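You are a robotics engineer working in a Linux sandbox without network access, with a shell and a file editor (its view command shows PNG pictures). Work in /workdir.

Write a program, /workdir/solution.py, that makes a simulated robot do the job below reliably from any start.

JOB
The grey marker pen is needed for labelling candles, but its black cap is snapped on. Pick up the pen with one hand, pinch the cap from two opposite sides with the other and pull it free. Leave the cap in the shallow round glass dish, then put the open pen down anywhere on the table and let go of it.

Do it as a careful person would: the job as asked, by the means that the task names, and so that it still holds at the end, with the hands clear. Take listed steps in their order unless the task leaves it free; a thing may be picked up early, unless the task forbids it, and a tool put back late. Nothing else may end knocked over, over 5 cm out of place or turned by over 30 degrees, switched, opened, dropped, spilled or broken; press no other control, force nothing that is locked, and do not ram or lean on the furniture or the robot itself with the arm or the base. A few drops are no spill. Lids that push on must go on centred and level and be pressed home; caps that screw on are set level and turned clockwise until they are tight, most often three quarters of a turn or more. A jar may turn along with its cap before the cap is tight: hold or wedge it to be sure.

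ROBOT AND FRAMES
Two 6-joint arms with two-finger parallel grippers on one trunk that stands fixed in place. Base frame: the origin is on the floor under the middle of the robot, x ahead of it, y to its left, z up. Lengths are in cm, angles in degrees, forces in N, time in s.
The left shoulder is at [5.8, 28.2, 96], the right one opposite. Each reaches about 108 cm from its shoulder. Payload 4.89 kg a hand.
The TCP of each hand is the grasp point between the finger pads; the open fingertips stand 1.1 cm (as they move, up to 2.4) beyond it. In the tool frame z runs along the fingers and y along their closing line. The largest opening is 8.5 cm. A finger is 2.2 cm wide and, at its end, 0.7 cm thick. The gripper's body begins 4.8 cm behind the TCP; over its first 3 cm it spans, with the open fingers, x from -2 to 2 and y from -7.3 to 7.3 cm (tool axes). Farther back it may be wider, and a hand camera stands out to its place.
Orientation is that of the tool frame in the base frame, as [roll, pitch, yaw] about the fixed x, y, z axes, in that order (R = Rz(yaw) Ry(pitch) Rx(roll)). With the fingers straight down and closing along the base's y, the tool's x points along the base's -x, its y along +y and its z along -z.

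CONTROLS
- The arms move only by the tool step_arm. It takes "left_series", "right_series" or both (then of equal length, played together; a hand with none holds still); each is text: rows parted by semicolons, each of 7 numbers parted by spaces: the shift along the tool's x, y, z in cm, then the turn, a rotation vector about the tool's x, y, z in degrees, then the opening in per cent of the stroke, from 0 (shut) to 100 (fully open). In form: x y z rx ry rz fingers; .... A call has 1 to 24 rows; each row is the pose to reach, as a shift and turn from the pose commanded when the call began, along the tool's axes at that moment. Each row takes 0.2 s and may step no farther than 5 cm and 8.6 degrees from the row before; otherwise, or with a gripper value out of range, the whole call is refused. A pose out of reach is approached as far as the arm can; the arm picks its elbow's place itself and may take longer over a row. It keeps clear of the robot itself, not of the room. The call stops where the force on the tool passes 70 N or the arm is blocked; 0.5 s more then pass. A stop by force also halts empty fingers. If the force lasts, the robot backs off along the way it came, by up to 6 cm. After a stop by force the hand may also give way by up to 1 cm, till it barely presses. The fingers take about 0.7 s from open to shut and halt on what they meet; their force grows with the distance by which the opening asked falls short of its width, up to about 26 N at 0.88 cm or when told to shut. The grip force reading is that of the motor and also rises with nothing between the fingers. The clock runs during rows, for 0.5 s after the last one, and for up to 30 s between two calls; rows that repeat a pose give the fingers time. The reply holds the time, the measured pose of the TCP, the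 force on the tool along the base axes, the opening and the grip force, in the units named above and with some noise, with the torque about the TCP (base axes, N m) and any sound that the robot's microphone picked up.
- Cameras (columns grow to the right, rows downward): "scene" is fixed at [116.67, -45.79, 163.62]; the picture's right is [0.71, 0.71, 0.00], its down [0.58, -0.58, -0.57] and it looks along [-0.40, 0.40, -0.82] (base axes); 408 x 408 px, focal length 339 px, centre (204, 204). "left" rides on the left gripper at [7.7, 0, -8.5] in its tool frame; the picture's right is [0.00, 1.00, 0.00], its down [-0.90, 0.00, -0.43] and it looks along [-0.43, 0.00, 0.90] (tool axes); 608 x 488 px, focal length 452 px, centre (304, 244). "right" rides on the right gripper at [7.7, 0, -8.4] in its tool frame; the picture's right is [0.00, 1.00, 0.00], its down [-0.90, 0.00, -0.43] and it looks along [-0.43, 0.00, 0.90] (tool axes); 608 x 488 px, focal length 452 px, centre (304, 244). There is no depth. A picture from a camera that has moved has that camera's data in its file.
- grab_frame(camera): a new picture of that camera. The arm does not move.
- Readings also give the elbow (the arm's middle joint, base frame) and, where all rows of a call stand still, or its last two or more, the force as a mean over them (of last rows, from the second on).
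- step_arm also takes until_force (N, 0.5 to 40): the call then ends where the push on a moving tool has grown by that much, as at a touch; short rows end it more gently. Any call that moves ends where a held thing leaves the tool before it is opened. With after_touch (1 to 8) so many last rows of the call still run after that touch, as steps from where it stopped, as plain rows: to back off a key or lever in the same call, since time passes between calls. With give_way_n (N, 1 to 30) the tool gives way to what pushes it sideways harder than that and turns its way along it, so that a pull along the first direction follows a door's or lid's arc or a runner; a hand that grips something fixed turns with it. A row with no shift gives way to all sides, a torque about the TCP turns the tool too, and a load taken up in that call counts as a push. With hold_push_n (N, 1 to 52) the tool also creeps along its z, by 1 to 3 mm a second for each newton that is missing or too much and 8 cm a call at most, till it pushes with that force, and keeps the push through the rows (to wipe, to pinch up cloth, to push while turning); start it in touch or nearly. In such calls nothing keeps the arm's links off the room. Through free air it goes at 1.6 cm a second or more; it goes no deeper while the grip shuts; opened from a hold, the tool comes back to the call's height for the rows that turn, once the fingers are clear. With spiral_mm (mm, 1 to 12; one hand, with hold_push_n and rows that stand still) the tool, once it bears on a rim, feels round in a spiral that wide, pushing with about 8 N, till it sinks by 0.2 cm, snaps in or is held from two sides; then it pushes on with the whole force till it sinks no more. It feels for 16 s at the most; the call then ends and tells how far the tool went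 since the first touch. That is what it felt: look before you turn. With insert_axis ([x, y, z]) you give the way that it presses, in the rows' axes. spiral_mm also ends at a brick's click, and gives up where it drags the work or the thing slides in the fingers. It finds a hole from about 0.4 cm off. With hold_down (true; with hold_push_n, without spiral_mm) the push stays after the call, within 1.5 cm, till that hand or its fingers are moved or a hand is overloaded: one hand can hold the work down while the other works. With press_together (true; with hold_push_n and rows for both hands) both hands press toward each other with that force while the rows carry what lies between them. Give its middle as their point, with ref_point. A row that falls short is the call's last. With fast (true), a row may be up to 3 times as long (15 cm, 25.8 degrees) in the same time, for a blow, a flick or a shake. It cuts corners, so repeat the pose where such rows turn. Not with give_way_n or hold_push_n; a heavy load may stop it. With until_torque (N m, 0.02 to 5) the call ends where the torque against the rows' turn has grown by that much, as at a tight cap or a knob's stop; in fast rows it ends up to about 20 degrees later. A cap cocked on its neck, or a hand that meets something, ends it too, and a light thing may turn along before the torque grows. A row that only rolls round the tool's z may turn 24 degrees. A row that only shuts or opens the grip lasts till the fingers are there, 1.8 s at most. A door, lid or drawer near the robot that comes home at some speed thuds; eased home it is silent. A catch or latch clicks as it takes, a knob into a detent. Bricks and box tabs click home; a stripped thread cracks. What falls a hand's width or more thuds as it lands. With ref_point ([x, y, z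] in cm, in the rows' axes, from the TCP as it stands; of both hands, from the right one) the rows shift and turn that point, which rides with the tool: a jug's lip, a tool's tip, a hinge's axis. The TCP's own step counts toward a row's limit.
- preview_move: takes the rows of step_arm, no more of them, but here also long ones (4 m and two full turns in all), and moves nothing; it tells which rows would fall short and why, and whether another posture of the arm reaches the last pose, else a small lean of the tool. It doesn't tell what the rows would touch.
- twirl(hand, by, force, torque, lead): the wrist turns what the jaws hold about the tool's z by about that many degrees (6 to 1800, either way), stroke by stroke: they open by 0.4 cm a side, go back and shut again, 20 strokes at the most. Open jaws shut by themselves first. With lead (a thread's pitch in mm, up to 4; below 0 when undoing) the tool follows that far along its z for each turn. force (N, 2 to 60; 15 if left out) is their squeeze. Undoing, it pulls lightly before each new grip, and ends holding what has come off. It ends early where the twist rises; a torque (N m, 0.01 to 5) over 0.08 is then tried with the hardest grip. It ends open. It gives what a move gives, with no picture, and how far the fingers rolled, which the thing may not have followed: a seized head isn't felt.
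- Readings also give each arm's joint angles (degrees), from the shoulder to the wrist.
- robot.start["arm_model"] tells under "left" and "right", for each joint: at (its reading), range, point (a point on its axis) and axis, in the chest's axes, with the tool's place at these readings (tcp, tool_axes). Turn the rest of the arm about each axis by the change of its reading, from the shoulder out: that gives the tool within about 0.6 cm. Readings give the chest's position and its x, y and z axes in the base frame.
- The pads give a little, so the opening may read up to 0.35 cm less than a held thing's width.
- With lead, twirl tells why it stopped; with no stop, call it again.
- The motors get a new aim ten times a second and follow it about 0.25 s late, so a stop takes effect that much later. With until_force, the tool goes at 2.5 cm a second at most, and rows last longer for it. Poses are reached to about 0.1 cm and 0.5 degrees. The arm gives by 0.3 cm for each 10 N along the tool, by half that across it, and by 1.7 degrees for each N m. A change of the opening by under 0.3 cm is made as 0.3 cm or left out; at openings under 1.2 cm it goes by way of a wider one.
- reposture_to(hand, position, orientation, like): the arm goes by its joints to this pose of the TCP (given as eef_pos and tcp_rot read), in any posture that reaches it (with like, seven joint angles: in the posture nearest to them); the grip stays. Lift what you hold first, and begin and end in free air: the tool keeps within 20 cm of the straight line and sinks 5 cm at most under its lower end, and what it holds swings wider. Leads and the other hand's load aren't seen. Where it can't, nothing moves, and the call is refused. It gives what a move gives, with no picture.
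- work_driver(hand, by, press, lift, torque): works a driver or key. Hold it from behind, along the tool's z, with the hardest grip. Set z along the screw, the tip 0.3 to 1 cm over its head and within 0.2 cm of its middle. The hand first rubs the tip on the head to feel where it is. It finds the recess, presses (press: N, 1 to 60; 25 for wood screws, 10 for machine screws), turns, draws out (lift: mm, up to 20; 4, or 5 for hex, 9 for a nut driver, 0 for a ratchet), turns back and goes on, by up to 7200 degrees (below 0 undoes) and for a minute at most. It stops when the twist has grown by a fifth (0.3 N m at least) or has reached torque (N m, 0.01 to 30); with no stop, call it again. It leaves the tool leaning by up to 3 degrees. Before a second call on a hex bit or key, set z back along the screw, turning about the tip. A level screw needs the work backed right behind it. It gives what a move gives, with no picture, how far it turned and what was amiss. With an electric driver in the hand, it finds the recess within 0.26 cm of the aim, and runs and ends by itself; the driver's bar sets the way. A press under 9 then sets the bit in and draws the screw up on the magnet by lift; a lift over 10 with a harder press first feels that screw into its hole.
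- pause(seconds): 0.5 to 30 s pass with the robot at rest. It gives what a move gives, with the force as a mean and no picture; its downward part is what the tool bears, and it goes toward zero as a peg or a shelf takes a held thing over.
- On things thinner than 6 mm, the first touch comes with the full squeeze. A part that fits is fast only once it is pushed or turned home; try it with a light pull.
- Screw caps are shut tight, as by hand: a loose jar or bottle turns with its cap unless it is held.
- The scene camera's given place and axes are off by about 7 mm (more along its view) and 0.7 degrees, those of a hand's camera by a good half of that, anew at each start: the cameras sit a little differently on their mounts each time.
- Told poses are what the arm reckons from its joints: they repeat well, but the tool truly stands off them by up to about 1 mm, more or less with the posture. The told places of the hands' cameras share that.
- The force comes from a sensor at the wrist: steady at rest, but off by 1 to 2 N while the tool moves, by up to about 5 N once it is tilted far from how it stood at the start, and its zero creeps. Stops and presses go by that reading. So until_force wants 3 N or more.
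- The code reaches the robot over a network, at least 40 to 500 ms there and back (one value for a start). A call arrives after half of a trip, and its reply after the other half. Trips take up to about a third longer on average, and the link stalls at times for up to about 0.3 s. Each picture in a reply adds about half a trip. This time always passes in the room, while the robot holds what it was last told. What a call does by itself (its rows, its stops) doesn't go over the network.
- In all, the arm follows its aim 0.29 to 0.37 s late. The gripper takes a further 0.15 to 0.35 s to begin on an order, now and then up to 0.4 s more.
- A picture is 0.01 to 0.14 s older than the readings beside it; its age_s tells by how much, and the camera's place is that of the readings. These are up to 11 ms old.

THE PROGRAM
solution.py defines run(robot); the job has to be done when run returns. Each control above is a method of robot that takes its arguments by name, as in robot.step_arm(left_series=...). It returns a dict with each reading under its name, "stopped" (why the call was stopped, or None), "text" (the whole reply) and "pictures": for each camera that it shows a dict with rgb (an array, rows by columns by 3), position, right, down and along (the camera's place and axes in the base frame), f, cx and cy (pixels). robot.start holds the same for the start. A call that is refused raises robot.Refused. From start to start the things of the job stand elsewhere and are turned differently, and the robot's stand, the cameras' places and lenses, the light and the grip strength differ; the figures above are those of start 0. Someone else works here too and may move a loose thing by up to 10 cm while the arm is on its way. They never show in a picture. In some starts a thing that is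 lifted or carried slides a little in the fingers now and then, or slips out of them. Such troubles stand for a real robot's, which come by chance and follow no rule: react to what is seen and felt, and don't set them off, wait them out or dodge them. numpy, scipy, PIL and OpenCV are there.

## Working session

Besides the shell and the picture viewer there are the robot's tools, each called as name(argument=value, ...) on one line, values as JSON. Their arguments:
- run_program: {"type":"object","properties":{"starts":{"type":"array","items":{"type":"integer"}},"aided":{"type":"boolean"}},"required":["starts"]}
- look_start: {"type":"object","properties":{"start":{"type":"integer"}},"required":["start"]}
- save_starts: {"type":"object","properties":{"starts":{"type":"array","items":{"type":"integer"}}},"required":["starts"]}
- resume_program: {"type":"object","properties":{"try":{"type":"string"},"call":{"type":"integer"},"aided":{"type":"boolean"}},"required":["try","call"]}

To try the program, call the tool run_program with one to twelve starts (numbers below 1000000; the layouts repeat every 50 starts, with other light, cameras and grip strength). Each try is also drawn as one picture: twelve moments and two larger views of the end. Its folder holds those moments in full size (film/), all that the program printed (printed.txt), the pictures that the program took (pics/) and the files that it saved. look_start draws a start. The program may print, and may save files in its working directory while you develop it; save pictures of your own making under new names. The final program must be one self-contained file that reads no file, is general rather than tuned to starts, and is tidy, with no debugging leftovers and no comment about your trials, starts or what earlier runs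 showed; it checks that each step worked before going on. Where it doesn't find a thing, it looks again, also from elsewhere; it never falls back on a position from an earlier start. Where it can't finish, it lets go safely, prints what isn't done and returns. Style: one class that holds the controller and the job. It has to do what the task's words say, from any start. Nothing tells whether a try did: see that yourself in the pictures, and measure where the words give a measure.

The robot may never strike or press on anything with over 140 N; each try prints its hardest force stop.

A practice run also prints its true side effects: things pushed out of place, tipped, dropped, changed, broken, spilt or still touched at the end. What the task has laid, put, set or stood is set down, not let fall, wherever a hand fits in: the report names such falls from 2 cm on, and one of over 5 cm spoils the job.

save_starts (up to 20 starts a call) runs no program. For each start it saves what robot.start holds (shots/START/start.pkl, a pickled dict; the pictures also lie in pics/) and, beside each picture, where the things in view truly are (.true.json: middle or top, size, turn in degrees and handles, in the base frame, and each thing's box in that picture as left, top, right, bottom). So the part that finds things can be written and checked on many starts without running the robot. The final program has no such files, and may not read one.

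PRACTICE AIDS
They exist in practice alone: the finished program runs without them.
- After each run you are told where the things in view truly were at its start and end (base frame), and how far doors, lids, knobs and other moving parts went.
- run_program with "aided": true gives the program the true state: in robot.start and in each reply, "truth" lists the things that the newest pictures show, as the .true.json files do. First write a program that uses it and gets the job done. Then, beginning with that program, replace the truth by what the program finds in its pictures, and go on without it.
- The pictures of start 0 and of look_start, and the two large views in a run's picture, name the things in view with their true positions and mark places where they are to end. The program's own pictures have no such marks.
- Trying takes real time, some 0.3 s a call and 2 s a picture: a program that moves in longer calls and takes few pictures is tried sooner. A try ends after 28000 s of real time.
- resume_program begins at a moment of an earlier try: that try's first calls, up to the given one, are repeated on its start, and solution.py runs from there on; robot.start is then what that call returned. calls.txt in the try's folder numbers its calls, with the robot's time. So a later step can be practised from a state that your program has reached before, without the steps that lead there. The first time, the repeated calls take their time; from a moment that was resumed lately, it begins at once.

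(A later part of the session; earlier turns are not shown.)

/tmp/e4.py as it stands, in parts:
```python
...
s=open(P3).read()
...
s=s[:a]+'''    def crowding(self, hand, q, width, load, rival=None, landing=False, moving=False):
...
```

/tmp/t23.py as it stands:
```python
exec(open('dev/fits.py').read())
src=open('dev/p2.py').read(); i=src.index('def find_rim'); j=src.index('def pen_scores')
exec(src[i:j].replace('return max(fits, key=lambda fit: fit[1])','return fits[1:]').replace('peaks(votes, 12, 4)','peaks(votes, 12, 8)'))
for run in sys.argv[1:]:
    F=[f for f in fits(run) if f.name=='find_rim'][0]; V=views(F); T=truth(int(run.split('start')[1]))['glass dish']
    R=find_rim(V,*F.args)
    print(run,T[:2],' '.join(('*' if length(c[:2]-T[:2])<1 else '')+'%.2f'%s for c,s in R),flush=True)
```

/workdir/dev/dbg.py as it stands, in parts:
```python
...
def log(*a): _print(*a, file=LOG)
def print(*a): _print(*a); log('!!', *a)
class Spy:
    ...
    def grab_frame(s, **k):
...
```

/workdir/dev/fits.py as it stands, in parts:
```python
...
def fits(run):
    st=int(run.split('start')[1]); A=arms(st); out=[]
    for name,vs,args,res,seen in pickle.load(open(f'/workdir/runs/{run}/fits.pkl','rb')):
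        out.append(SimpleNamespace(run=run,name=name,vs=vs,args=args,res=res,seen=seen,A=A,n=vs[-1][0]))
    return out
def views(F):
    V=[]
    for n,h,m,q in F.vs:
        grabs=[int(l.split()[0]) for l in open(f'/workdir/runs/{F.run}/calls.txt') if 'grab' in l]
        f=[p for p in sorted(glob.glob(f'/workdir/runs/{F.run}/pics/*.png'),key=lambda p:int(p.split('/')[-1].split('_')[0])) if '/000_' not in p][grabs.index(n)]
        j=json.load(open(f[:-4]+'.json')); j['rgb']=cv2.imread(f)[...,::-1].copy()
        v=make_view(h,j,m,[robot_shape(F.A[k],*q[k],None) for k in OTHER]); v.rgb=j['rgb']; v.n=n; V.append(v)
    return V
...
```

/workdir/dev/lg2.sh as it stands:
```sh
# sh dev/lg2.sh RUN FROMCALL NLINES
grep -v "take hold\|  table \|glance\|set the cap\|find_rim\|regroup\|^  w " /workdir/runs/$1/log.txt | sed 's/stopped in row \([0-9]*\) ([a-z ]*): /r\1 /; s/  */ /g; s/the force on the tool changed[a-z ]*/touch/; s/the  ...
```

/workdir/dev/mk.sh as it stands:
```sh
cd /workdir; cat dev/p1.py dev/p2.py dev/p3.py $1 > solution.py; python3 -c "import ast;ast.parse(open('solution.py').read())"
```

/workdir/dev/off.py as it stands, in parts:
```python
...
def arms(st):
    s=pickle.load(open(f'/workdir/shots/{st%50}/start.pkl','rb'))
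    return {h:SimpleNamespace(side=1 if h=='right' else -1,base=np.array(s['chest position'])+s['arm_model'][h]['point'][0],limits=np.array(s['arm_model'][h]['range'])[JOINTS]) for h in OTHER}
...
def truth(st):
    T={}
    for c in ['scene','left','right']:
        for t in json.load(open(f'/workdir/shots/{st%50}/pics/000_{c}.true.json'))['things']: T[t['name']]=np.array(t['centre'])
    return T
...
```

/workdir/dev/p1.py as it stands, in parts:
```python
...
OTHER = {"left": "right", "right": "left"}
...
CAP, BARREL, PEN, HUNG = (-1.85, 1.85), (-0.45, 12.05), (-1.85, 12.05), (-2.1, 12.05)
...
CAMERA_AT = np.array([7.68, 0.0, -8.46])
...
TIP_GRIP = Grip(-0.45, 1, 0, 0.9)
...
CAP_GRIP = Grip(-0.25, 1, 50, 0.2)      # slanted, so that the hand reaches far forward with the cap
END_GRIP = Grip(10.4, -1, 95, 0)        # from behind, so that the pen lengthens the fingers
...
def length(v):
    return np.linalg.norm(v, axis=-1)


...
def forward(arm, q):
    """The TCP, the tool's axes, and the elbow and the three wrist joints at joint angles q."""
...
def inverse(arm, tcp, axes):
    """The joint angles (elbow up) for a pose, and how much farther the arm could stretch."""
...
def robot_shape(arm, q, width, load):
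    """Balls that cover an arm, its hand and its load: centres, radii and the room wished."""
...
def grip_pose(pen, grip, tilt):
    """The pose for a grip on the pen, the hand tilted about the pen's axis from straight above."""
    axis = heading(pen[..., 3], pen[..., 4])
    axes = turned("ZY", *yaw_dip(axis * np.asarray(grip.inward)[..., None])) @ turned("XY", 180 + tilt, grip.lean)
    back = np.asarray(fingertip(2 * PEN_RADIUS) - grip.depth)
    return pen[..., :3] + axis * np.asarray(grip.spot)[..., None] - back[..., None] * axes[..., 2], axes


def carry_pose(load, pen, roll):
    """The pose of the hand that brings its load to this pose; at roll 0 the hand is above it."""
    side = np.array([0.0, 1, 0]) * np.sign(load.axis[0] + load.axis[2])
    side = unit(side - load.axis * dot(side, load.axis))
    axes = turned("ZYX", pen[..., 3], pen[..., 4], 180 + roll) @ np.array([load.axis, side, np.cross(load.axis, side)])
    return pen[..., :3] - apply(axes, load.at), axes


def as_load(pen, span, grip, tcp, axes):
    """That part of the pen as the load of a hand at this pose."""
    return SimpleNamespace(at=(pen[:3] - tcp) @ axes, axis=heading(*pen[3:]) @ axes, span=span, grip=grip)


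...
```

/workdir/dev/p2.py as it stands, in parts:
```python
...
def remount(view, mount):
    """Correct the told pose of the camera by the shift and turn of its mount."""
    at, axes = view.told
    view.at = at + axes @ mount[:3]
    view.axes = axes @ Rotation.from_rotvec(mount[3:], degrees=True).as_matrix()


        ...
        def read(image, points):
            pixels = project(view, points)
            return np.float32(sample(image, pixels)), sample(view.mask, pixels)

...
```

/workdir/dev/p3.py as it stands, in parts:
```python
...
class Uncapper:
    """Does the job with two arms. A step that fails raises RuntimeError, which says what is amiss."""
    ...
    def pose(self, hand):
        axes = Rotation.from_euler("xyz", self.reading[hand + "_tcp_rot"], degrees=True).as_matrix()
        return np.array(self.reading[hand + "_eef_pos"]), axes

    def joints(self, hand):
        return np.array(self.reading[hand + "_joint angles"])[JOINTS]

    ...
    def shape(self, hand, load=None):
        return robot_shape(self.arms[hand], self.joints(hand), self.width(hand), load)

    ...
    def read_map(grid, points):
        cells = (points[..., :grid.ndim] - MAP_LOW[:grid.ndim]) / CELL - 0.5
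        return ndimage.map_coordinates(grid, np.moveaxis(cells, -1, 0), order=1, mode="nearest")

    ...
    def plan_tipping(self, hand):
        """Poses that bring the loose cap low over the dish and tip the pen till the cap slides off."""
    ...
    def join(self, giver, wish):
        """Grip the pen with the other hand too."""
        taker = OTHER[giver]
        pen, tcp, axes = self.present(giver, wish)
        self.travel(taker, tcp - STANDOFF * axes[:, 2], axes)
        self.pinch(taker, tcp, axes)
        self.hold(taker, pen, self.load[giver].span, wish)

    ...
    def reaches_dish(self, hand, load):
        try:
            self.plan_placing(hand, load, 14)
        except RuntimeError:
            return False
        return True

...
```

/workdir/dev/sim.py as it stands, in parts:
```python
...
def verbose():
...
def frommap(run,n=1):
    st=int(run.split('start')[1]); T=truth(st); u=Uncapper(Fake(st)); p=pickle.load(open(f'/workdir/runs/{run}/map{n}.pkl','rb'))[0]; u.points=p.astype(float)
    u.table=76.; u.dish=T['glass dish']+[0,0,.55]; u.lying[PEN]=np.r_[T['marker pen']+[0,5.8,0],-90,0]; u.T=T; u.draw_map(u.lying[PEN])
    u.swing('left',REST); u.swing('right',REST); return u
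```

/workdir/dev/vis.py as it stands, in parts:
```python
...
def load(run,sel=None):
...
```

```bash
cd /workdir && cat >> dev/fits.py <<'E'
def state(run,n=None):
    S=pickle.load(open(f'/workdir/runs/{run}/states.pkl','rb')); return pickle.loads(S[max(S) if n is None else n])
def cviews(F):
    m=state(F.run)['mounts']; V=views(F)
    for v in V: remount(v,m[v.hand])
    return V
E
sed -i 's/V=views(F)/V=cviews(F)/' /tmp/t23.py; python3 /tmp/t23.py 042_start8 042_start0 042_start6 041_start4 041_start3 034_start8 041_start24 041_start31 042_start1 042_start7 035_start23 042_start2 038_start29 041_start32
```

```text
042_start8 [122.1 -25. ] *0.42 0.17 0.19 0.24 0.15 0.15 0.13 0.11
042_start0 [117.  -17.2] *0.49 0.18 0.16 0.18 0.14 0.12 0.11 0.13
042_start6 [120.5  -2.2] *0.58 0.21 0.18 0.20 0.16 0.13 0.13 0.24
041_start4 [122.3 -15.7] *0.50 0.22 0.17 0.20 0.14 0.13 0.15 0.14
041_start3 [116.9 -21.1] *0.50 0.27 0.20 0.16 0.20 0.12 0.14 0.16
034_start8 [122.1 -25. ] *0.45 0.18 0.15 0.20 0.16 0.25 0.12 0.11
041_start24 [110.  -29.9] *0.60 0.20 0.18 0.15 0.13 0.16 0.12 0.21
041_start31 [110.  -24.9] *0.51 0.18 0.15 0.20 0.17 0.12 0.14 0.12
042_start1 [117.8  -1.2] *0.59 0.18 0.15 0.23 0.13 0.20 0.11 0.13
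042_start7 [110.   -0.9] *0.56 0.24 0.17 0.15 0.14 0.18 0.14 0.13
035_start23 [115.  -24.9] *0.55 0.18 0.24 0.13 0.19 0.11 0.13 0.11
042_start2 [106.1  -3.2] *0.67 0.25 0.22 0.16 0.17 0.16 0.15 0.13
038_start29 [115.  -24.9] *0.51 0.18 0.21 0.13 0.18 0.11 0.19 0.11
041_start32 [105.  -24.9] *0.67 0.22 0.21 0.20 0.16 0.14 0.12 0.16
```

```bash
cd /workdir && sed -n 124,131p runs/042_start2/calls.txt | cut -c1-200; cat > /tmp/t24.py <<'E'
exec(open('dev/fits.py').read())
run='042_start2'; A=arms(2); FF=fits(run)
L=open(f'runs/{run}/calls.txt').read().split('\n')
for F in FF:
    if 110<F.n<140: print(F.n,F.vs[-1][3])
E
python3 /tmp/t24.py; ls runs/042_start2; grep -h "would meet\|leant" runs/0*/log.txt | cut -c1-220 | head
```

```text
124 206.1 s step_arm
125 211.5 s step_arm
126 213.2 s step_arm
127 222.3 s step_arm
128 223.5 s step_arm
129 230.2 s step_arm
130 231.9 s step_arm
131 238.3 s step_arm
117 {'left': (array([-18.3,  36.3,  99.6, 153.5,  38.5,  52.2]), 3.16), 'right': (array([ 40.4,  76.9,  43.6, 172.3, 139. , 120.2]), 1.0)}
117 {'left': (array([-18.3,  36.3,  99.6, 153.5,  38.5,  52.2]), 3.16), 'right': (array([ 40.4,  76.9,  43.6, 172.3, 139. , 120.2]), 1.0)}
137 {'left': (array([-2.4, 54.8, 38.2, 94.1, 62.8, 11.9]), 1.08), 'right': (array([  18.2,   39.1,   76.5,  160.3,   57.9, -145.7]), 3.16)}
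137 {'left': (array([-2.4, 54.8, 38.2, 94.1, 62.8, 11.9]), 1.08), 'right': (array([  18.2,   39.1,   76.5,  160.3,   57.9, -145.7]), 3.16)}
calls.txt
film
film.png
fits.pkl
log.txt
map1.pkl
pics
printed.txt
solution.py
states.pkl
    >> 148 right stopped in row 10 (right hand): the arm was blocked (forearm on someth ['the right forearm leant on something, up to 26 N', 'stops so far: 1'] [83.47, 20.83, 88.63] F [-3.2, -1.0, -1.2] w 2.64 0.96
    >> 255 left None ['the left forearm leant on something, up to 4 N'] [103.4, 35.81, 81.13] F [1.1, -0.3, 1.7] w 2.4 1.0
    >> 125 right None ['right hand out of reach, approached as far as the arm can: row 7 (row 7: the arm would meet the other arm; sho'] [67.38, 12.55, 91.34] F [-0.9, -0.8, 0.2] w 1.12 2.56
    >> 129 right None ['right hand out of reach, approached as far as the arm can: row 10 (row 10: the arm would meet the other arm; s'] [63.65, 13.58, 93.24] F [-0.5, -0.8, 0.0] w 1.08 3.16
    >> 280 right None ['the right forearm leant on something, up to 5 N'] [85.76, 10.03, 79.87] F [2.7, -3.2, 1.5] w 3.23 0.96
    >> 281 right None ['the right forearm leant on something, up to 5 N'] [85.66, 9.98, 80.44] F [3.6, -3.5, 1.1] w 3.23 0.96
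    >> 291 right None ['the right forearm leant on something, up to 68 N', 'hardest press of base, trunk or arm so far: 68 N'] [88.53, 18.02, 81.5] F [3.3, -3.7, 1.6] w 3.23 0.96
    >> 292 right None ['the right forearm leant on something, up to 69 N', 'hardest press of base, trunk or arm so far: 69 N'] [88.48, 18.01, 80.63] F [3.2, -3.8, 0.6] w 3.23 0.96
    >> 293 right None ['the right forearm leant on something, up to 13 N', 'hardest press of base, trunk or arm so far: 69 N'] [87.62, 14.47, 83.94] F [3.6, -3.7, 1.2] w 3.23 0.96
    >> 298 right None ['the right forearm leant on something, up to 64 N', 'hardest press of base, trunk or arm so far: 69 N'] [88.62, 17.88, 81.47] F [2.9, -3.9, 2.4] w 3.23 0.96
```

```bash
cd /workdir && W=170 CAP=1 sh dev/lg2.sh 042_start6 150 90 | grep -v "truth.*pen\|look closely"
```

```text
[157 t=290] pick left the pen 6.6
 truth 160 marker cap [96.3 24.4 76.6] -25.0 90
 fit_pen [ 96.03 24.06 76.54 -118.28 0.01] 0.61 | pen al -0.03 ac 0.27 yaw 180 dip 0 | cap al 0.18 ac 0.10
[165 t=309] pinch left
 >> 167 left r10 touch[] [92.79, 18.22, 78.49] F [0.1, 0.9, 1.7] w 2.44 0.0
[170 t=318] tip_cap
[170 t=318] join left 10.4
 plan pass the pen [100.39 19.48 94.47 199.29 -5.32 31.42 9.46] cost 8.2
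 truth 175 marker cap [100.8 19.8 94.1] -73.0 105
 fit_pen [ 100.67 19.7 94.29 -160.56 -6.25] 0.57 | pen al -0.38 ac 0.07 yaw 34 dip -0 | cap al -0.08 ac 0.18
 fit_pen [ 100.67 19.7 94.28 -160.53 -6.32] 0.58 | pen al -0.38 ac 0.07 yaw 34 dip -0 | cap al -0.08 ac 0.17
[178 t=352] pinch right
 plan tip the cap into the dish [119.01 -1.98 8.41 11.45 5.25 33.44 39.32 0.94] cost 34.1
 truth 189 marker cap [117.6 -2.3 86.9] 112.0 123
 stays 1 True 0.25
 truth 195 marker cap [117. -2.5 77.7] 107.0 118
 find_part [124.72 -0.04 84.98 -95.61 -0. ] 0.58 | cap al -3.20 ac 10.41 yaw -113 dip 28
[197 t=393] inspect_dish right
 stays 2 True 0.50
 find_part [ 117.28 -2.35 77.1 -173.77 -29.05] 0.71 | cap al -0.55 ac 0.39 yaw 169 dip -1
!! Setback: the cap is not to be seen in the dish.
[201 t=405] survey the cap
 plan make way [ 21.65 75.45 22.34 133.88 73.06 168.15] cost 1.0
 find_part [ 117.72 -3.04 76.54 -175.75 -33.52] 0.79 | cap al -1.21 ac 0.84 yaw 167 dip -6
 fit_pen [ 118.45 -3.88 76.53 -170.95 -28.19] 0.79 | cap al -1.62 ac 1.65 yaw 172 dip -0
 mouth [ 118.45 -3.88 76.53 -170.95 -28.19]
!! Setback: the cap is out of reach.
!! Setback: the cap is out of reach.
[256 t=489] survey the cap
[256 t=489] lay right
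 plan lay the open pen down [ 89.04 20.96 -107.46 -27.8 -0.74] cost 48.5
[258 t=506] set_down right
!! Setback: there is nothing under the right hand.
[261 t=514] survey the cap
[261 t=514] lay right
 plan lay the open pen down [ 89.09 20.94 -107.59 -27.83 -0.75] cost 48.2
[263 t=521] set_down right
!! Setback: there is nothing under the right hand.
[266 t=528] survey the cap
[266 t=528] lay right
 plan lay the open pen down [ 89.09 20.94 -107.58 -27.82 -0.7 ] cost 48.2
[268 t=535] set_down right
!! Setback: there is nothing under the right hand.
[271 t=543] survey the cap
[271 t=543] lay right
 plan lay the open pen down [ 89.05 20.97 -107.46 -27.79 -0.65] cost 48.2
[273 t=549] set_down right
!! Setback: there is nothing under the right hand.
[276 t=557] survey the cap
[276 t=557] lay right
 plan lay the open pen down [ 89.18 20.89 -107.73 -27.85 -1.46] cost 48.2
[278 t=563] set_down right
 >> 280 right None ['the right forearm leant on something, up to 5 N'] [85.76, 10.03, 79.87] F [2.7, -3.2, 1.5] w 3.23 0.96
 >> 281 right None ['the right forearm leant on something, up to 5 N'] [85.66, 9.98, 80.44] F [3.6, -3.5, 1.1] w 3.23 0.96
!! Setback: the right arm was held up.
[282 t=573] survey the cap
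[282 t=573] lay right
 plan lay the open pen down [ 89. 20.98 -107.44 -27.81 -0.5 ] cost 48.2
[284 t=580] set_down right
!! Setback: there is nothing under the right hand.
[287 t=588] survey the cap
[287 t=588] lay right
 plan lay the open pen down [ 91.03 29.22 -102.92 -27.33 -0.43] cost 47.1
[289 t=595] set_down right
 >> 291 right None ['the right forearm leant on something, up to 68 N', 'hardest press of base, trunk or arm so far: 68 N'] [88.53, 18.02, 81.5] F [3.3, -3.7, 1.6] w 3.23
 >> 292 right None ['the right forearm leant on something, up to 69 N', 'hardest press of base, trunk or arm so far: 69 N'] [88.48, 18.01, 80.63] F [3.2, -3.8, 0.6] w 3.2
!! Setback: the right arm was held up.
 >> 293 right None ['the right forearm leant on something, up to 13 N', 'hardest press of base, trunk or arm so far: 69 N'] [87.62, 14.47, 83.94] F [3.6, -3.7, 1.2] w 3.2
 >> 294 right None ['hardest press of base, trunk or arm so far: 69 N'] [88.08, 16.3, 82.32] F [2.8, -3.6, 1.7] w 3.23 0.96
[294 t=606] survey the cap
[294 t=606] lay right
 >> 295 left None ['hardest press of base, trunk or arm so far: 69 N'] [64.53, 49.05, 113.97] F [0.3, 0.2, 1.0] w 3.23 0.96
 plan lay the open pen down [ 91.23 28.99 -103.4 -27.33 -0.86] cost 46.9
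 >> 296 right None ['hardest press of base, trunk or arm so far: 69 N'] [88.62, 17.82, 88.26] F [2.9, -4.0, 2.1] w 3.23 0.96
[296 t=612] set_down right
 >> 297 right None ['hardest press of base, trunk or arm so far: 69 N'] [88.59, 17.81, 83.25] F [3.1, -4.0, 1.4] w 3.23 0.96
 >> 298 right None ['the right forearm leant on something, up to 64 N', 'hardest press of base, trunk or arm so far: 69 N'] [88.62, 17.88, 81.47] F [2.9, -3.9, 2.4] w 3.2
 >> 299 right None ['the right forearm leant on something, up to 64 N', 'hardest press of base, trunk or arm so far: 69 N'] [88.57, 17.8, 80.8] F [3.1, -3.8, 1.7] w 3.23 
!! Setback: the right arm was held up.
 >> 300 right None ['the right forearm leant on something, up to 16 N', 'hardest press of base, trunk or arm so far: 69 N'] [87.65, 14.22, 84.0] F [3.1, -3.6, 1.1] w 3.23
 >> 301 right None ['hardest press of base, trunk or arm so far: 69 N'] [88.17, 16.1, 82.42] F [3.1, -3.9, 1.9] w 3.23 0.96
```

```bash
cd /workdir && for r in 0 1; do echo == $r; awk '/test drop/{on=1} on' runs/042_start$r/log.txt | grep -v "look closely\|regroup\|take hold" | sed 's/  */ /g' | cut -c1-150 | head -22; grep -B12 "test drop" runs/042_start$r/log.txt | grep "truth.*cap" | tail -1; done; echo == 7; awk '/test drop/{on=1} on' runs/042_start7/log.txt | grep -v "look closely\|regroup\|take hold\|truth.*pen\|set the cap" | sed 's/  */ /g' | cut -c1-150 | head -40; grep -h "tip the cap" runs/03[4-9]*/log.txt runs/04*/log.txt
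```

```text
== 0
!! test drop 0 hang_cap left
 >> 139 left None ['heard: thud, thud'] [94.29, 33.82, 98.2] F [-0.5, -0.7, 0.5] w 2.51 0.96
!! Setback: the cap has slipped from the left hand.
 plan set the cap in the dish [112.84 -19.83 -44.83 34.39 74.76] cost 133.7
 plan make way [ 21.77 67.17 59.78 183.03 62.45 167.31] cost 1.6
[141 t=294] pick left the cap -0.25
 truth 144 marker pen [87.4 20.3 81.5] 12.0 124
 truth 144 marker cap [85.3 13.1 76.5] 56.0 90
 fit_pen [ 104.06 37.86 76.58 -156.24 -2.74] 0.17 | cap al -27.11 ac 15.16 yaw -122 dip -3
 find_part [100.75 52.76 85.99 -59.64 45.3 ] 0.56 | cap al -25.32 ac 35.50 yaw -26 dip 45
!! Setback: the cap is not where it was.
[151 t=317] survey the cap
 plan make way [ 21.76 67.28 59.69 183.25 62.12 167.2 ] cost 0.8
 find_rim [116.74 -17. 77.35] 0.26 
 stays 22 True 0.28
 find_part [ 85.23 13.11 76.58 141.96 0.01] 0.77 | cap al 0.06 ac 0.09 yaw 176 dip 0
 table 76.03 dish [116.95 -17.15 77.37]
 plan set the cap in the dish [112.84 -19.83 -44.83 34.39 74.76] cost 133.7
 plan make way [ 1.05 61.92 64.32 181.29 77.41 155.4 ] cost 2.9
[202 t=404] pick left the cap -0.45
 truth 205 marker pen [105. -20.3 83.4] 6.0 129
 fit_pen [ 85.16 13.02 76.58 143.81 -0.14] 0.81 | cap al 0.06 ac 0.17 yaw 178 dip -0
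      truth 131 marker cap [91.7 29.7 96.9] -23.0 92
== 1
!! test drop 1 hang_cap left
 >> 139 left None ['heard: thud'] [99.9, 25.01, 96.19] F [0.1, 1.0, -0.3] w 2.55 1.04
!! Setback: the cap has slipped from the left hand.
 plan set the cap in the dish [ 98.86 -3.03 80.22 63.14 -72.67] cost 456.8
 plan make way [ 15.49 74.57 40.19 183.29 77.53 167.61] cost 3.5
[141 t=266] pick left the cap -0.45
 truth 144 marker pen [105.1 6.3 88.7] 21.0 116
 truth 144 marker cap [90.4 22. 76.5] -95.0 90
 fit_pen [ 100.26 23.11 76.59 -122.2 -0. ] -0.17 | cap al -6.19 ac 7.75 yaw 63 dip -0
 find_part [ 90.34 22.05 76.59 -10.41 0.04] 0.90 | cap al -0.07 ac 0.10 yaw 175 dip 0
 fit_pen [90.31 21.88 76.62 -5.55 0.05] 0.79 | cap al -0.07 ac 0.17 yaw 179 dip 0
 mouth [ 90.31 21.88 76.62 174.45 -0.05]
 glance [ 0.07 0.05 -0. ]
[161 t=311] pinch left
 >> 163 left stopped in row 10 (left hand): the force on the tool changed by as muc [] [90.65, 21.83, 78.44] F [0.1, 0.1, 0.5] w 2.39 1.04
 w 1.27 1.04 F [0.2, 0.0, -0.2] [2.7, 0.9, 1.7]
 plan set the cap in the dish [105.27 10.16 46.44 22.64 -55.99] cost 355.8
[166 t=320] hang_cap left
 plan pass the pen [ 93.76 24.75 91.77 -118.56 -4.99 149.3 9.03] cost 6.9
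 plan move the right arm cost 252.7
!! Setback: there is no room or reach to move the right arm.
 plan set the cap in the dish [105.27 10.16 46.44 22.64 -55.99] cost 355.8
      truth 131 marker cap [96.8 21.2 95.1] 39.0 95
== 7
!! test drop 7 hang_cap left
 >> 262 left None ['heard: thud'] [95.09, 28.99, 96.92] F [-1.2, 1.0, -1.0] w 2.52 1.04
!! Setback: the cap has slipped from the left hand.
 plan make way [ 19.01 65.06 68.03 192.51 63.53 167.24] cost 1.4
[264 t=641] pick left the cap -0.25
 truth 267 marker cap [98.7 18.7 76.6] -161.0 90
 fit_pen [ 97.75 30.82 76.53 -130.59 -0.01] -0.17 | cap al -8.59 ac 8.61 yaw 120 dip -0
 find_part [ 98.75 18.78 76.44 -70.82 0.03] 0.97 | cap al -0.05 ac 0.17 yaw -180 dip 0
 fit_pen [ 98.79 18.79 76.56 -69.89 0.04] 0.77 | cap al -0.05 ac 0.12 yaw -179 dip 0
!! test flip
 mouth [ 98.79 18.79 76.56 290.11 0. ]
 glance [-0.15 0.01 0. ]
[282 t=689] pinch left
 >> 284 left stopped in row 10 (left hand): the force on the tool changed by as muc [] [98.06, 20.46, 78.69] F [-1.0, 1.9, 0.4] w 2.41 1.04
 w 1.07 1.04 F [-1.7, 1.5, -1.0] [0.1, 4.7, -7.0]
[287 t=700] hang_cap left
 plan pass the pen [ 87.2 25.44 91.34 -114.52 -3.68 188.72 9.94] cost 7.0
 truth 291 marker cap [ 87.5 27.1 100.6] 128.0 101
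 truth 293 marker cap [81.1 29.1 97.3] 1.0 96
 fit_pen [ 86.85 26. 91.11 -109.88 -4.93] 0.63 | pen al -0.58 ac 0.19 yaw 171 dip -1
 fit_pen [ 88.04 25.43 89.87 -119.09 -14.29] 0.61 | pen al -0.80 ac 0.36 yaw 162 dip -10
!! slid 0.8 [-0.43 0.64 -0.16 4.85 -1.09]
[294 t=736] thread left
 truth 295 marker cap [88.3 29.9 90.5] -179.0 87
 sight [87.33 27.33 93.17] moved [0.6 0.36 0.06]
 truth 297 marker cap [88. 28. 91.1] -179.0 87
 sight [87.48 27.42 93.17] moved [-0.12 0.09 0.02]
 >> 299 left stopped in row 9 (left hand): the force on the tool changed by as much [] [88.17, 29.37, 93.07] F [-0.8, 0.8, 0.2] w 1.04 0.96
[300 t=745] thread left
 truth 301 marker cap [88.8 30.1 91. ] -179.0 87
 sight [87.4 27.07 92.99] moved [0.24 0.03 0.01]
 truth 303 marker cap [88.1 27.8 91. ] -179.0 87
 sight [87.45 27.07 92.97] moved [-0.03 0.03 0.01]
 >> 305 left stopped in row 8 (left hand): the force on the tool changed by as much [] [88.24, 29.15, 92.8] F [-1.0, 0.4, 0.9] w 1.04 0.96
[306 t=754] thread left
 truth 307 marker cap [88.9 29.9 90.7] -179.0 87
 sight [87.38 27.19 93.47] moved [-0.21 -0.03 -0.01]
 truth 309 marker cap [88.1 27.9 91.5] -179.0 87
 sight [87.42 27.16 93.47] moved [-0. 0.03 0.01]
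 >> 311 left stopped in row 9 (left hand): the force on the tool changed by as much [] [88.1, 29.08, 93.33] F [-1.1, 0.6, -0.2] w 1.04 0.96
  plan tip the cap into the dish [119.28  -2.21   8.23  10.77   5.06  33.38  39.22   0.95] cost 30.4
  plan tip the cap into the dish [122.6  -25.    21.76   0.79   3.66  28.48  43.8   -0.08] cost 5.4
  plan tip the cap into the dish [117.22 -20.84  20.91   1.69   3.78  28.56  43.91  -0.07] cost 5.0
  plan tip the cap into the dish [122.41 -15.82  17.98   3.28   4.65  29.93  42.06   0.29] cost 10.0
  plan tip the cap into the dish [117.18 -20.78  21.99   1.32   3.71  28.93  43.92  -0.07] cost 5.1
  plan tip the cap into the dish [122.45 -15.76  17.21   3.79   4.3   29.39  42.04   0.34] cost 8.0
  plan tip the cap into the dish [119.01  -1.98   8.41  11.45   5.25  33.44  39.32   0.94] cost 34.1
```

```bash
cd /workdir && cat > /tmp/t25.py <<'E'
exec(open('dev/sim.py').read()); verbose()
for run in sys.argv[1:]:
    u=frommap(run); print(run,u.dish)
    for h in OTHER:
        level=np.zeros(5); u.load[h]=as_load(level,HUNG,END_GRIP,*grip_pose(level,END_GRIP,0))
        try: u.plan_tipping(h)
        except RuntimeError as e: pass
        u.load[h]=None
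E
python3 /tmp/t25.py 042_start0 042_start1 042_start2 042_start6 042_start7 042_start8 041_start3 041_start4; ls runs | grep "start9$"; python3 -c "
exec(open('dev/off.py').read()); print(truth(9)); A=arms(9); print(A['left'].limits.T, A['right'].limits.T)"
```

```text
042_start0 [117.   -17.2   77.25]
   tip the cap into the dish [105.5  -22.13 -13.98 -33.75   4.04  34.49  43.69   1.6 ] cost 408.19 1.4s
   tip the cap into the dish [117.46 -17.11  16.58   3.96   4.09  29.08  43.51   0.02] cost 6.49 1.4s
042_start1 [117.8   -1.2   77.25]
   tip the cap into the dish [117.52  -0.32 -37.99   2.78   3.15  32.63  39.72   0.97] cost 19.65 1.4s
   tip the cap into the dish [118.39  -1.05  10.06  10.31   5.19  33.57  41.24   0.95] cost 18.45 1.5s
042_start2 [106.1   -3.2   77.25]
   tip the cap into the dish [106.69  -3.69  -3.12 -19.96   3.22  31.43  44.03  -0.08] cost 12.09 1.4s
   tip the cap into the dish [106.7   -2.66 -23.79 -22.91   9.91  38.45  40.44   1.31] cost 65.22 1.4s
042_start6 [120.5   -2.2   77.25]
   tip the cap into the dish [118.41  -0.12 -32.62   0.62   3.65  33.58  38.39   0.73] cost 141.52 1.4s
   tip the cap into the dish [119.06  -1.94   8.37  11.45   5.18  33.36  39.28   0.97] cost 32.33 1.3s
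042_start7 [110.    -0.9   77.25]
   tip the cap into the dish [110.41  -0.86 -45.26   4.93   6.76  32.55  44.04  -0.24] cost 12.21 1.3s
   tip the cap into the dish [111.29  -1.63   4.07 -25.42   3.46  33.62  44.11   0.23] cost 19.12 1.4s
042_start8 [122.1  -25.    77.25]
   tip the cap into the dish [113.15 -13.54 -27.33  11.17   4.39  33.86  41.77   3.09] cost 541.03 1.4s
   tip the cap into the dish [122.58 -24.95  22.04   0.78   4.73  30.06  43.65  -0.03] cost 7.48 1.4s
041_start3 [116.9  -21.1   77.25]
   tip the cap into the dish [113.55 -12.22 -34.76 -33.05   5.67  32.3   35.23   0.42] cost 292.87 1.4s
   tip the cap into the dish [117.35 -20.98  21.53   1.66   3.86  29.16  43.85  -0.09] cost 6.47 1.4s
041_start4 [122.3  -15.7   77.25]
   tip the cap into the dish [104.77  -9.21 -53.72 -41.45  11.39  25.72  36.99   0.03] cost 698.32 1.4s
   tip the cap into the dish [122.47 -15.8   17.29   3.82   4.35  29.48  42.     0.36] cost 9.02 1.4s
010_start9
020_start9
033_start9
{'marker pen': array([102. ,   2.2,  85. ]), 'glass dish': array([119. ,  -0.2,  76.7]), 'round scale tare key': array([ 86.4, -27.7,  77.8]), 'round scale power key': array([ 86.2, -36.2,  77.8]), 'round scale': array([ 92.7, -32.1,  76.9])}
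[[-170.  -95.    2.  -66. -170. -175.]
 [ 170.  112.  164.  273.  170.  175.]] [[-170.  -95.    2.  -66. -170. -175.]
 [ 170.  112.  164.  273.  170.  175.]]
```

```bash
cd /workdir && ls runs/033_start9; cat > /tmp/t25.py <<'E'
exec(open('dev/sim.py').read()); verbose()
for run in sys.argv[1:]:
  for WICK in (16.5,0):
    u=frommap(run); print(run,u.dish,WICK)
    for h in OTHER:
        level=np.zeros(5); u.load[h]=as_load(level,HUNG,END_GRIP,*grip_pose(level,END_GRIP,0))
        try: u.plan_tipping(h)
        except RuntimeError as e: pass
        u.load[h]=None
        if u.dish[0]<112:
          for g in (CAP_GRIP,CAP_GRIP._replace(lean=70),TIP_GRIP):
            u.reaches_dish(h,as_load(level,CAP,g,*grip_pose(level,g,0)))
E
python3 /tmp/t25.py 042_start1 042_start2 042_start6 042_start7 033_start9 | cut -c1-120
```

```text
calls.txt
film
film.png
fits.pkl
log.txt
map1.pkl
pics
printed.txt
solution.py
states.pkl
042_start1 [117.8   -1.2   77.25] 16.5
   tip the cap into the dish [117.52  -0.32 -37.99   2.78   3.15  32.63  39.72   0.97] cost 19.65 1.5s
   tip the cap into the dish [118.39  -1.05  10.06  10.31   5.19  33.57  41.24   0.95] cost 18.45 1.4s
042_start1 [117.8   -1.2   77.25] 0
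   tip the cap into the dish [117.52  -0.32 -37.99   2.78   3.15  32.63  39.72   0.97] cost 19.65 1.4s
   tip the cap into the dish [118.39  -1.03  10.18  10.2    5.2   33.6   41.2    0.93] cost 18.44 1.4s
042_start2 [106.1   -3.2   77.25] 16.5
   tip the cap into the dish [106.69  -3.69  -3.12 -19.96   3.22  31.43  44.03  -0.08] cost 12.09 1.4s
   set the cap in the dish [101.12  -3.33 -51.75  29.85  40.34] cost 141.18 1.1s
   set the cap in the dish [101.26  -4.13 -35.86  42.01  48.44] cost 138.53 1.1s
   set the cap in the dish [100.88  -6.45 -37.2  -42.11  23.03] cost 167.10 1.0s
   tip the cap into the dish [106.7   -2.66 -23.79 -22.91   9.91  38.45  40.44   1.31] cost 65.22 1.4s
   set the cap in the dish [101.41  -2.6   71.96  45.89 -43.93] cost 133.13 0.9s
   set the cap in the dish [101.65  -2.36  49.2   61.55 -75.26] cost 137.43 1.0s
   set the cap in the dish [100.1   -4.95 -35.86 -20.74  13.03] cost 252.64 1.0s
042_start2 [106.1   -3.2   77.25] 0
   tip the cap into the dish [106.69  -3.69  -3.11 -20.01   3.22  31.42  44.02  -0.08] cost 12.09 1.5s
   set the cap in the dish [101.1   -3.45 -51.79  29.87  40.61] cost 141.03 1.2s
   set the cap in the dish [101.28  -4.21 -36.29  41.95  48.43] cost 138.51 1.3s
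   set the cap in the dish [100.88  -6.47 -37.42 -42.06  23.17] cost 167.12 1.2s
   tip the cap into the dish [107.65  -1.84 -22.45  -2.68  12.49  36.84  36.8   -0.01] cost 151.73 1.7s
   set the cap in the dish [102.47  -5.35 -53.47  31.75  36.99] cost 121.30 1.2s
   set the cap in the dish [102.72  -5.9  -38.62  45.91  50.08] cost 124.50 1.2s
   set the cap in the dish [102.46  -4.44 -73.87 -10.11  31.23] cost 127.68 1.2s
042_start6 [120.5   -2.2   77.25] 16.5
   tip the cap into the dish [118.41  -0.12 -32.62   0.62   3.65  33.58  38.39   0.73] cost 141.52 1.6s
   tip the cap into the dish [119.06  -1.94   8.37  11.45   5.18  33.36  39.28   0.97] cost 32.33 1.7s
042_start6 [120.5   -2.2   77.25] 0
   tip the cap into the dish [118.41  -0.12 -32.62   0.62   3.65  33.58  38.39   0.73] cost 141.52 1.7s
   tip the cap into the dish [119.05  -1.93   8.38  11.21   5.26  33.39  39.32   0.97] cost 32.33 1.8s
042_start7 [110.    -0.9   77.25] 16.5
   tip the cap into the dish [110.41  -0.86 -45.26   4.93   6.76  32.55  44.04  -0.24] cost 12.21 2.2s
   set the cap in the dish [107.8    6.66  21.05  50.28 -85.04] cost 155.39 1.5s
   set the cap in the dish [107.45   5.28 -22.89  27.31 -40.96] cost 161.32 1.3s
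   set the cap in the dish [ 91.41  -0.87   5.57  -8.41 -28.7 ] cost 464.38 1.4s
   tip the cap into the dish [111.29  -1.63   4.07 -25.42   3.46  33.62  44.11   0.23] cost 19.12 1.8s
   set the cap in the dish [105.31  -1.72  73.81  32.12 -48.42] cost 132.42 1.4s
   set the cap in the dish [105.22  -1.33  56.35  43.45 -61.38] cost 136.98 1.3s
   set the cap in the dish [103.94  -2.47 100.55  -7.63 -34.86] cost 145.87 1.4s
042_start7 [110.    -0.9   77.25] 0
   tip the cap into the dish [110.41  -0.86 -45.26   4.93   6.76  32.55  44.04  -0.24] cost 12.21 1.8s
   set the cap in the dish [107.8    6.66  21.05  50.28 -85.04] cost 155.39 1.4s
   set the cap in the dish [107.45   5.28 -22.89  27.31 -40.96] cost 161.32 1.4s
   set the cap in the dish [ 91.41  -0.87   5.57  -8.41 -28.7 ] cost 464.38 1.3s
   tip the cap into the dish [111.29  -1.63   4.09 -25.55   3.46  33.61  44.1    0.23] cost 19.12 1.7s
   set the cap in the dish [105.3   -1.7   73.96  32.05 -48.38] cost 132.16 1.3s
   set the cap in the dish [105.22  -1.34  56.45  43.37 -61.22] cost 136.61 1.3s
   set the cap in the dish [103.95  -2.46 100.56  -7.73 -34.91] cost 145.71 1.3s
033_start9 [119.    -0.2   77.25] 16.5
   tip the cap into the dish [118.65   0.66 -34.31   1.29   3.04  31.57  39.27   1.14] cost 19.37 1.9s
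   tip the cap into the dish [118.82   0.13  14.15  -7.99   6.03  32.89  39.9    1.2 ] cost 22.62 1.9s
033_start9 [119.    -0.2   77.25] 0
   tip the cap into the dish [118.65   0.66 -34.31   1.29   3.04  31.57  39.27   1.14] cost 19.37 1.9s
   tip the cap into the dish [118.84   0.17  14.18  -7.92   5.87  32.66  39.79   1.21] cost 22.67 2.0s
```

```bash
cd /workdir && for f in $(grep -l "tip the cap" runs/0[2-4]*/log.txt); do echo "$(echo $f | cut -d/ -f2) $(grep -h 'tip the cap' $f | tail -1 | sed 's/.*dish//; s/  */ /g') $(grep 'truth.*glass dish' $f | tail -1 | sed 's/.*dish//; s/  */ /g; s/].*/]/') $(grep 'truth.*marker cap' $f | tail -1 | sed 's/.*cap//; s/  */ /g')"; done | cut -c1-170
```

```text
026_start0  [117.27 -17.17 16.07 3.92 4.13 29.49 0.25] cost 6.6  [117. -17.2 76.7]  [115.3 -17.6 77.1] 4.0 90
026_start1  [117.91 -1.25 9.94 10.9 5.22 33.82 1.34] cost 21.1  [117.8 -1.2 76.7]  [116. -1.3 77.1] 97.0 90
026_start6 .  [120.5 -2.2 76.7]  [104.1 34.2 76.5] 148.0 90
033_start2  [107.33 -3.28 0.44 18.23 4.14 33.25 43.98 0.13] cost 13.9  [106.1 -3.2 76.7]  [104.8 -3.3 77.1] -5.0 90
033_start4  [122.45 -15.64 19.19 2.92 3.75 28.95 42.07 0.33] cost 7.3  [122.3 -15.7 76.7]  [123.4 -14.5 77. ] -59.0 90
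033_start7  [111.43 -1.51 3.27 -17.56 3.32 32.86 44.09 0.21] cost 14.0  [110. -0.9 76.7]  [109. -2.3 77. ] 109.0 90
033_start9  [118.84 0.12 14.32 -8.47 6.13 33.35 39.96 1.16] cost 24.3  [119. -0.2 76.7]  [117.3 -0.2 77. ] 106.0 90
034_start6  [119.28 -2.21 8.23 10.77 5.06 33.38 39.22 0.95] cost 30.4  [120.5 -2.2 76.7]  [117.4 -2.4 77.6] 2.0 116
034_start8  [122.6 -25. 21.76 0.79 3.66 28.48 43.8 -0.08] cost 5.4  [122.1 -25. 76.7]  [120.6 -26. 77.1] 7.0 90
038_start3  [117.22 -20.84 20.91 1.69 3.78 28.56 43.91 -0.07] cost 5.0  [116.9 -21.1 76.7]  [116.4 -21.2 78.2] -105.0 145
038_start4  [122.41 -15.82 17.98 3.28 4.65 29.93 42.06 0.29] cost 10.0  [122.3 -15.7 76.7]  [120.9 -16.5 76.9] 113.0 90
041_start3  [117.18 -20.78 21.99 1.32 3.71 28.93 43.92 -0.07] cost 5.1  [116.9 -21.1 76.7]  [115. -21.7 77.3] -46.0 99
041_start4  [122.45 -15.76 17.21 3.79 4.3 29.39 42.04 0.34] cost 8.0  [122.3 -15.7 76.7]  [120.9 -16.7 76.9] 112.0 90
042_start6  [119.01 -1.98 8.41 11.45 5.25 33.44 39.32 0.94] cost 34.1  [120.5 -2.2 76.7]  [117. -2.5 77.7] 107.0 118
```

```bash
cd /workdir && cat > dev/x.py <<'E'
RESUME[:]=['042_start2',126]
def act(u):
    def show(tag):
        for h in OTHER: log(tag,h,u.joints(h),u.reading[h+'_joint angles'][2],u.pose(h)[0],u.reading[h+'_elbow'])
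        a,b=[u.shape(h,u.load[h]) for h in ('right','left')]; g=length(a[0][:,None]-b[0])-a[1][:,None]-b[1]; i,j=np.unravel_index(g.argmin(),g.shape); log('gap',g.min(),i,len(a[1]),j,len(b[1]),a[0][i],b[0][j])
    show('a')
    send=Uncapper.send
    def s2(s,hand,tcps,axes,**o):
        send(s,hand,tcps,axes,**o)
        if 'meet' in s.reading['text']:
            log(s.reading['text'][-900:]); show('b'); log(inverse(s.arms[hand],tcps,axes)[0])
            cv2.imwrite('s.png',np.asarray(s.robot.r.grab_frame(camera='scene')['pictures']['scene']['rgb'])[...,::-1]); raise SystemExit
    Uncapper.send=s2
    u.join('left',END_GRIP)
ACT[0]=act
E
sh dev/mk.sh "dev/dbg.py dev/x.py"
```

```text
(no output)
```

resume_program(try="042_start2", call=126, aided=true)

```text
start 2: the program ran to its end; ended at 233 s after 5 calls; force stops 0; side effects: marker/cap is still touched; picture: runs/043_start2/film.png
truly, at the start (base frame, cm): marker pen middle [92.0, 2.2, 85.0], turned 0.0 degrees; glass dish middle [106.1, -3.2, 76.7], turned 0.0 degrees; bar spoon middle [87.1, -48.9, 88.8], turned -116.0 degrees; round scale power key middle [76.2, -36.2, 77.8], slid to -0.0 (shut 0.0, open 0.1); round scale tare key middle [76.4, -27.7, 77.8], slid to -0.0 (shut 0.0, open 0.1); round scale middle [82.7, -32.1, 76.9], turned -92.0 degrees; small steel jug middle [86.1, -54.2, 81.1], turned 67.0 degrees; marker cap middle [91.9, 8.0, 85.0], turned 0.0 degrees; shallow plastic cup middle [76.8, -57.1, 77.1], turned -90.0 degrees; tall steel jug middle [85.7, -13.6, 82.1], turned -29.0 degrees; card stand middle [97.0, -29.8, 77.7], turned -34.0 degrees; wick holder middle [99.6, -53.8, 86.5], turned -128.0 degrees; glass beaker middle [98.6, -45.4, 79.6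], turned -80.0 degrees; candle middle [92.0, 3.0, 80.3], turned -90.0 degrees; wooden pot middle [101.1, 28.4, 79.0], turned -90.0 degrees; wick middle [99.2, -54.4, 84.2], turned -90.0 degrees
truly, at the end (base frame, cm): marker pen middle [85.1, 18.7, 96.1], turned 98.0 degrees; glass dish middle [106.1, -3.2, 76.7], turned 0.0 degrees; marker cap middle [90.7, 20.0, 95.7], turned 98.0 degrees; small clear jar middle [103.2, 16.2, 80.3], turned -90.0 degrees; wooden pot middle [101.1, 28.4, 79.0], turned -90.0 degrees; candle middle [92.0, 3.0, 80.3], turned -90.0 degrees; white candle jar middle [111.4, 13.5, 81.1], turned -90.0 degrees; tall steel jug middle [85.7, -13.6, 82.1], turned -29.0 degrees; wick holder middle [122.0, 30.0, 76.4], turned 0.0 degrees; wick holder middle [100.6, -14.7, 86.5], turned -78.0 degrees; black box lid middle [125.6, 17.6, 79.6], turned -88.0 degrees; wick middle [100.5, -14.5, 84.5], turned -90.0 degrees; black box middle [125.6, 17.6, 77.9], turned -88.0 degrees; grey candle jar middle [100.5, -14.5, 81.1], turned -90.0 degrees; laminated recipe card middle [118.6, -11.5, 83.8], turned -90.0 degrees
truly, parts that move: round scale power key slides from 0 (shut) to 1 (open) mm: -0 at the start, -0 to -0 on the way, -0 at the end; round scale tare key slides from 0 (shut) to 1 (open) mm: -0 at the start, -0 to -0 on the way, -0 at the end; thermometer trigger slides from 0 (shut) to 5 (open) mm: -0 at the start, -0 to -0 on the way, -0 at the end
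end calls 130 t 233 cpu 12
```

```bash
cd /workdir && grep -v "^left_\|^right_\|^chest\|truth" runs/043_start2/log.txt | cut -c1-700 | head -50
```

```text
a left [ 2.2 60.5 40.  88.7 89.6 75.1] 0.0 [85.78 25.36 84.07] [42.89, 39.91, 116.9]
a right [ 44.8  59.1  65.2 160.5 139.4 113.6] 0.0 [70.71 15.21 88.9 ] [31.4, -15.79, 117.8]
gap 9.552912825878549 3 45 43 57 [73.3  15.68 88.93] [81.92 13.81 83.22]
[126 t=0] join left 10.4
  plan pass the pen [  90.79   20.29   95.84 -166.63   -4.03   26.96   -9.09] cost 7.0
    >> 129 right None ['right hand out of reach, approached as far as the arm can: row 12 (row 12: the arm would meet the other arm; s'] [64.12, 14.3, 92.5] F [-0.6, -0.7, 0.3] w 1.08 3.16
33.0
right hand out of reach, approached as far as the arm can: row 12 (row 12: the arm would meet the other arm; short by 0.5 cm and 8.0 degrees)
right joints allow a turn about the tool's z of: [110.0, -230.0]
b left [-2.2 55.1 37.6 93.5 62.9 12.4] 0.0 [91.21 20.9  97.09] [40.81, 42.71, 120.3]
b right [ 46.2  46.8  74.7 145.9 132.7  57.7] 0.0 [64.12 14.3  92.5 ] [26.9, -19.11, 125.1]
gap 12.952469616404715 0 45 43 57 [66.61 15.41 91.79] [79.48 17.4  96.64]
[[ 45.28  58.01  66.71 160.16 139.43 111.81]
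 [ 45.95  56.03  69.12 158.89 139.15 107.05]
 [ 46.31  54.53  70.65 157.56 138.66 102.12]
 [ 46.52  53.15  71.85 156.09 138.01  96.61]
 [ 46.62  52.03  72.69 154.71 137.35  91.44]
 [ 46.65  50.98  73.35 153.28 136.63  86.04]
 [ 46.63  49.9   73.93 151.66 135.76  79.86]
 [ 46.57  49.07  74.29 150.32 135.03  74.7 ]
 [ 46.47  48.22  74.58 148.87 134.21  69.1 ]
 [ 46.33  47.38  74.79 147.33 133.32  63.05]
 [ 46.16  46.53  74.93 145.69 132.35  56.58]
 [ 45.99  45.83  74.98 144.26 131.5   50.88]
 [ 45.79  45.14  74.96 142.78 130.59  44.9 ]
 [ 45.57  44.47  74.88 141.26 129.65  38.67]
 [ 45.37  43.94  74.78 140.01 128.86  33.52]
 [ 45.26  43.67  74.71 139.37 128.46  30.89]
 [ 45.21  43.54  74.67 139.06 128.26  29.56]]
!! end calls 130 t 233 cpu 12
```

```bash
cd /workdir && cat > /tmp/t26.py <<'E'
exec(open('dev/off.py').read())
A=arms(2); ql=np.array([-2.2,55.1,37.6,93.5,62.9,12.4]); qr=np.array([46.2,46.8,74.7,145.9,132.7,57.7])
for h,q in (('left',ql),('right',qr)):
    t,ax,J=forward(A[h],q); print(h,A[h].base,t,*J,'cam',t+ax@CAMERA_AT)
c,r,w=robot_shape(A['right'],qr,3.16,None); n=len(c)-13
g=length(c[:n,None]-c[n:])-r[:n,None]-r[n:]; print(g[-4:].round(1)); print(g[:-10].min(0))
s=pickle.load(open('shots/2/start.pkl','rb')); print(np.array(s['arm_model']['right']['point']),np.array(s['arm_model']['right']['axis']),s['right_elbow'],s['right_joint angles'])
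E
python3 /tmp/t26.py
```

```text
left [ 5.99 41.99 95.99] [91.18 20.82 97.06] [ 40.82  43.33 120.31] [ 79.95  44.83 118.46] [ 80.46  31.44 118.46] [ 90.45  31.82 118.6 ] cam [ 83.48  22.91 105.24]
right [  5.99 -42.01  95.99] [64.13 14.27 92.54] [ 27.43 -19.65 125.08] [ 50.57   4.47 104.6 ] [ 40.9   13.75 104.6 ] [ 47.2   20.32 108.73] cam [53.44 18.3  92.49]
[[20.3 24.3 28.2 32.2 36.2  3.7  7.8 12.   8.2  9.6 12.4 10.   8.5]
 [22.  25.9 29.8 33.7 37.6  6.1  9.9 13.9  8.   8.1  9.6  7.9  7.2]
 [24.6 28.4 32.3 36.2 40.1  9.  12.8 16.7 10.6 10.3 11.2 10.   9.6]
 [23.1 26.9 30.7 34.6 38.5  7.6 11.3 15.2  9.2  9.1 10.2  9.3  9.3]]
[19.5  23.49 27.48 31.47 35.47  2.31  6.65 11.02  8.3  10.33 13.4  12.51 12.44]
[[  6.   -42.     0.  ]
 [  7.63 -28.3    0.  ]
 [  7.63 -28.3    0.  ]
 [ 18.74 -42.81  40.54]
 [ 56.86 -47.33  32.57]
 [ 58.35 -34.72  32.57]
 [ 68.3  -35.93  22.59]] [[ 0.    0.    1.  ]
 [ 0.12  0.99  0.  ]
 [ 0.    0.    0.  ]
 [ 0.12  0.99  0.  ]
 [-0.12 -0.99  0.  ]
 [-0.99  0.12 -0.  ]
 [ 0.   -0.   -1.  ]] [18.7, -42.81, 136.5] [-6.8, 17.5, 0.0, 84.3, 101.9, 90.2, -6.8]
```

View /workdir/runs/043_start2/s.png

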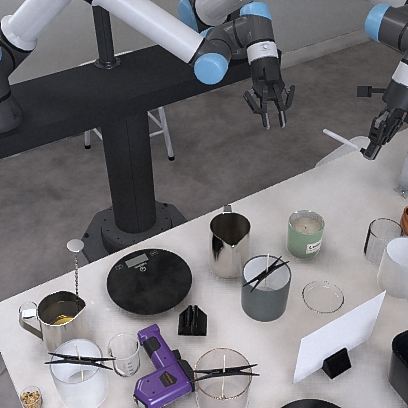

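```bash
cd /workdir && cat > /tmp/t27.py <<'E'
exec(open('dev/sim.py').read())
u=frommap('042_start6'); level=np.zeros(5); load=as_load(level,BARREL,END_GRIP,*grip_pose(level,END_GRIP,0))
for tcp,yaw,dip,roll in (((88.6,17.85,81.47),-103.4,-27.33,-.86),((85.76,10.03,79.87),-107.73,-27.85,-1.46)):
    _,ax=carry_pose(load,np.r_[0,0,0,yaw,dip],roll); q=inverse(u.arms['right'],np.array(tcp),ax)[0]; c,r,w=robot_shape(u.arms['right'],q,1,None)
    print(q); g=c[:,2]-76-r; d=u.read_map(u.distances,c)-r
    for i in range(len(c)-13,len(c)): print(i,c[i],r[i],'%.1f %.1f'%(g[i],d[i]),'inland %.1f'%u.read_map(u.inland,c[i:i+1])[0])
E
python3 /tmp/t27.py
```

```text
[ 17.27  88.29  23.23 162.75  37.35 148.26]
32 [ 69.83 -22.16  87.64] 4.1 7.5 10.1 inland 0.0
33 [ 66.28 -23.27  89.11] 4.1 9.0 13.8 inland 0.0
34 [ 62.72 -24.37  90.57] 4.1 10.5 17.6 inland 0.0
35 [ 59.17 -25.48  92.04] 4.1 11.9 21.4 inland 0.0
36 [ 55.62 -26.58  93.51] 4.1 13.4 25.0 inland 0.0
37 [ 83.57 -18.42  82.03] 6.1 -0.1 0.5 inland 5.3
38 [ 79.66 -19.63  83.64] 6.1 1.5 0.3 inland 1.4
39 [ 75.75 -20.85  85.25] 6.1 3.2 2.7 inland 0.0
40 [ 79.6  -12.84  82.87] 4.2 2.7 1.5 inland 1.3
41 [78.56 -9.5  82.87] 4.2 2.7 1.6 inland 0.3
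42 [76.8  -5.96 82.09] 4.2 1.9 1.5 inland 0.0
43 [79.2  -5.22 85.21] 4.2 5.0 3.9 inland 0.9
44 [81.29 -4.57 87.94] 4.2 7.7 6.3 inland 3.0
[ 13.16  76.07  52.97 179.77  37.85 148.56]
32 [ 65.97 -27.98  89.71] 4.1 9.6 14.5 inland 0.0
33 [ 62.95 -28.69  92.23] 4.1 12.1 18.4 inland 0.0
34 [ 59.92 -29.4   94.75] 4.1 14.7 22.3 inland 0.0
35 [ 56.9  -30.11  97.27] 4.1 17.2 26.2 inland 0.0
36 [ 53.87 -30.81  99.79] 4.1 19.7 29.2 inland 0.0
37 [ 77.66 -25.76  80.08] 6.1 -2.0 -1.2 inland 0.0
38 [ 74.33 -26.54  82.85] 6.1 0.7 2.2 inland 0.0
39 [ 71.   -27.32  85.62] 6.1 3.5 6.2 inland 0.0
40 [ 74.44 -19.84  81.53] 4.2 1.3 2.2 inland 0.0
41 [ 73.64 -16.43  81.53] 4.2 1.3 2.9 inland 0.0
42 [ 72.14 -12.78  80.75] 4.2 0.6 4.1 inland 0.0
43 [ 74.6  -12.2   83.85] 4.2 3.6 4.2 inland 0.0
44 [ 76.76 -11.7   86.56] 4.2 6.4 5.6 inland 0.0
```

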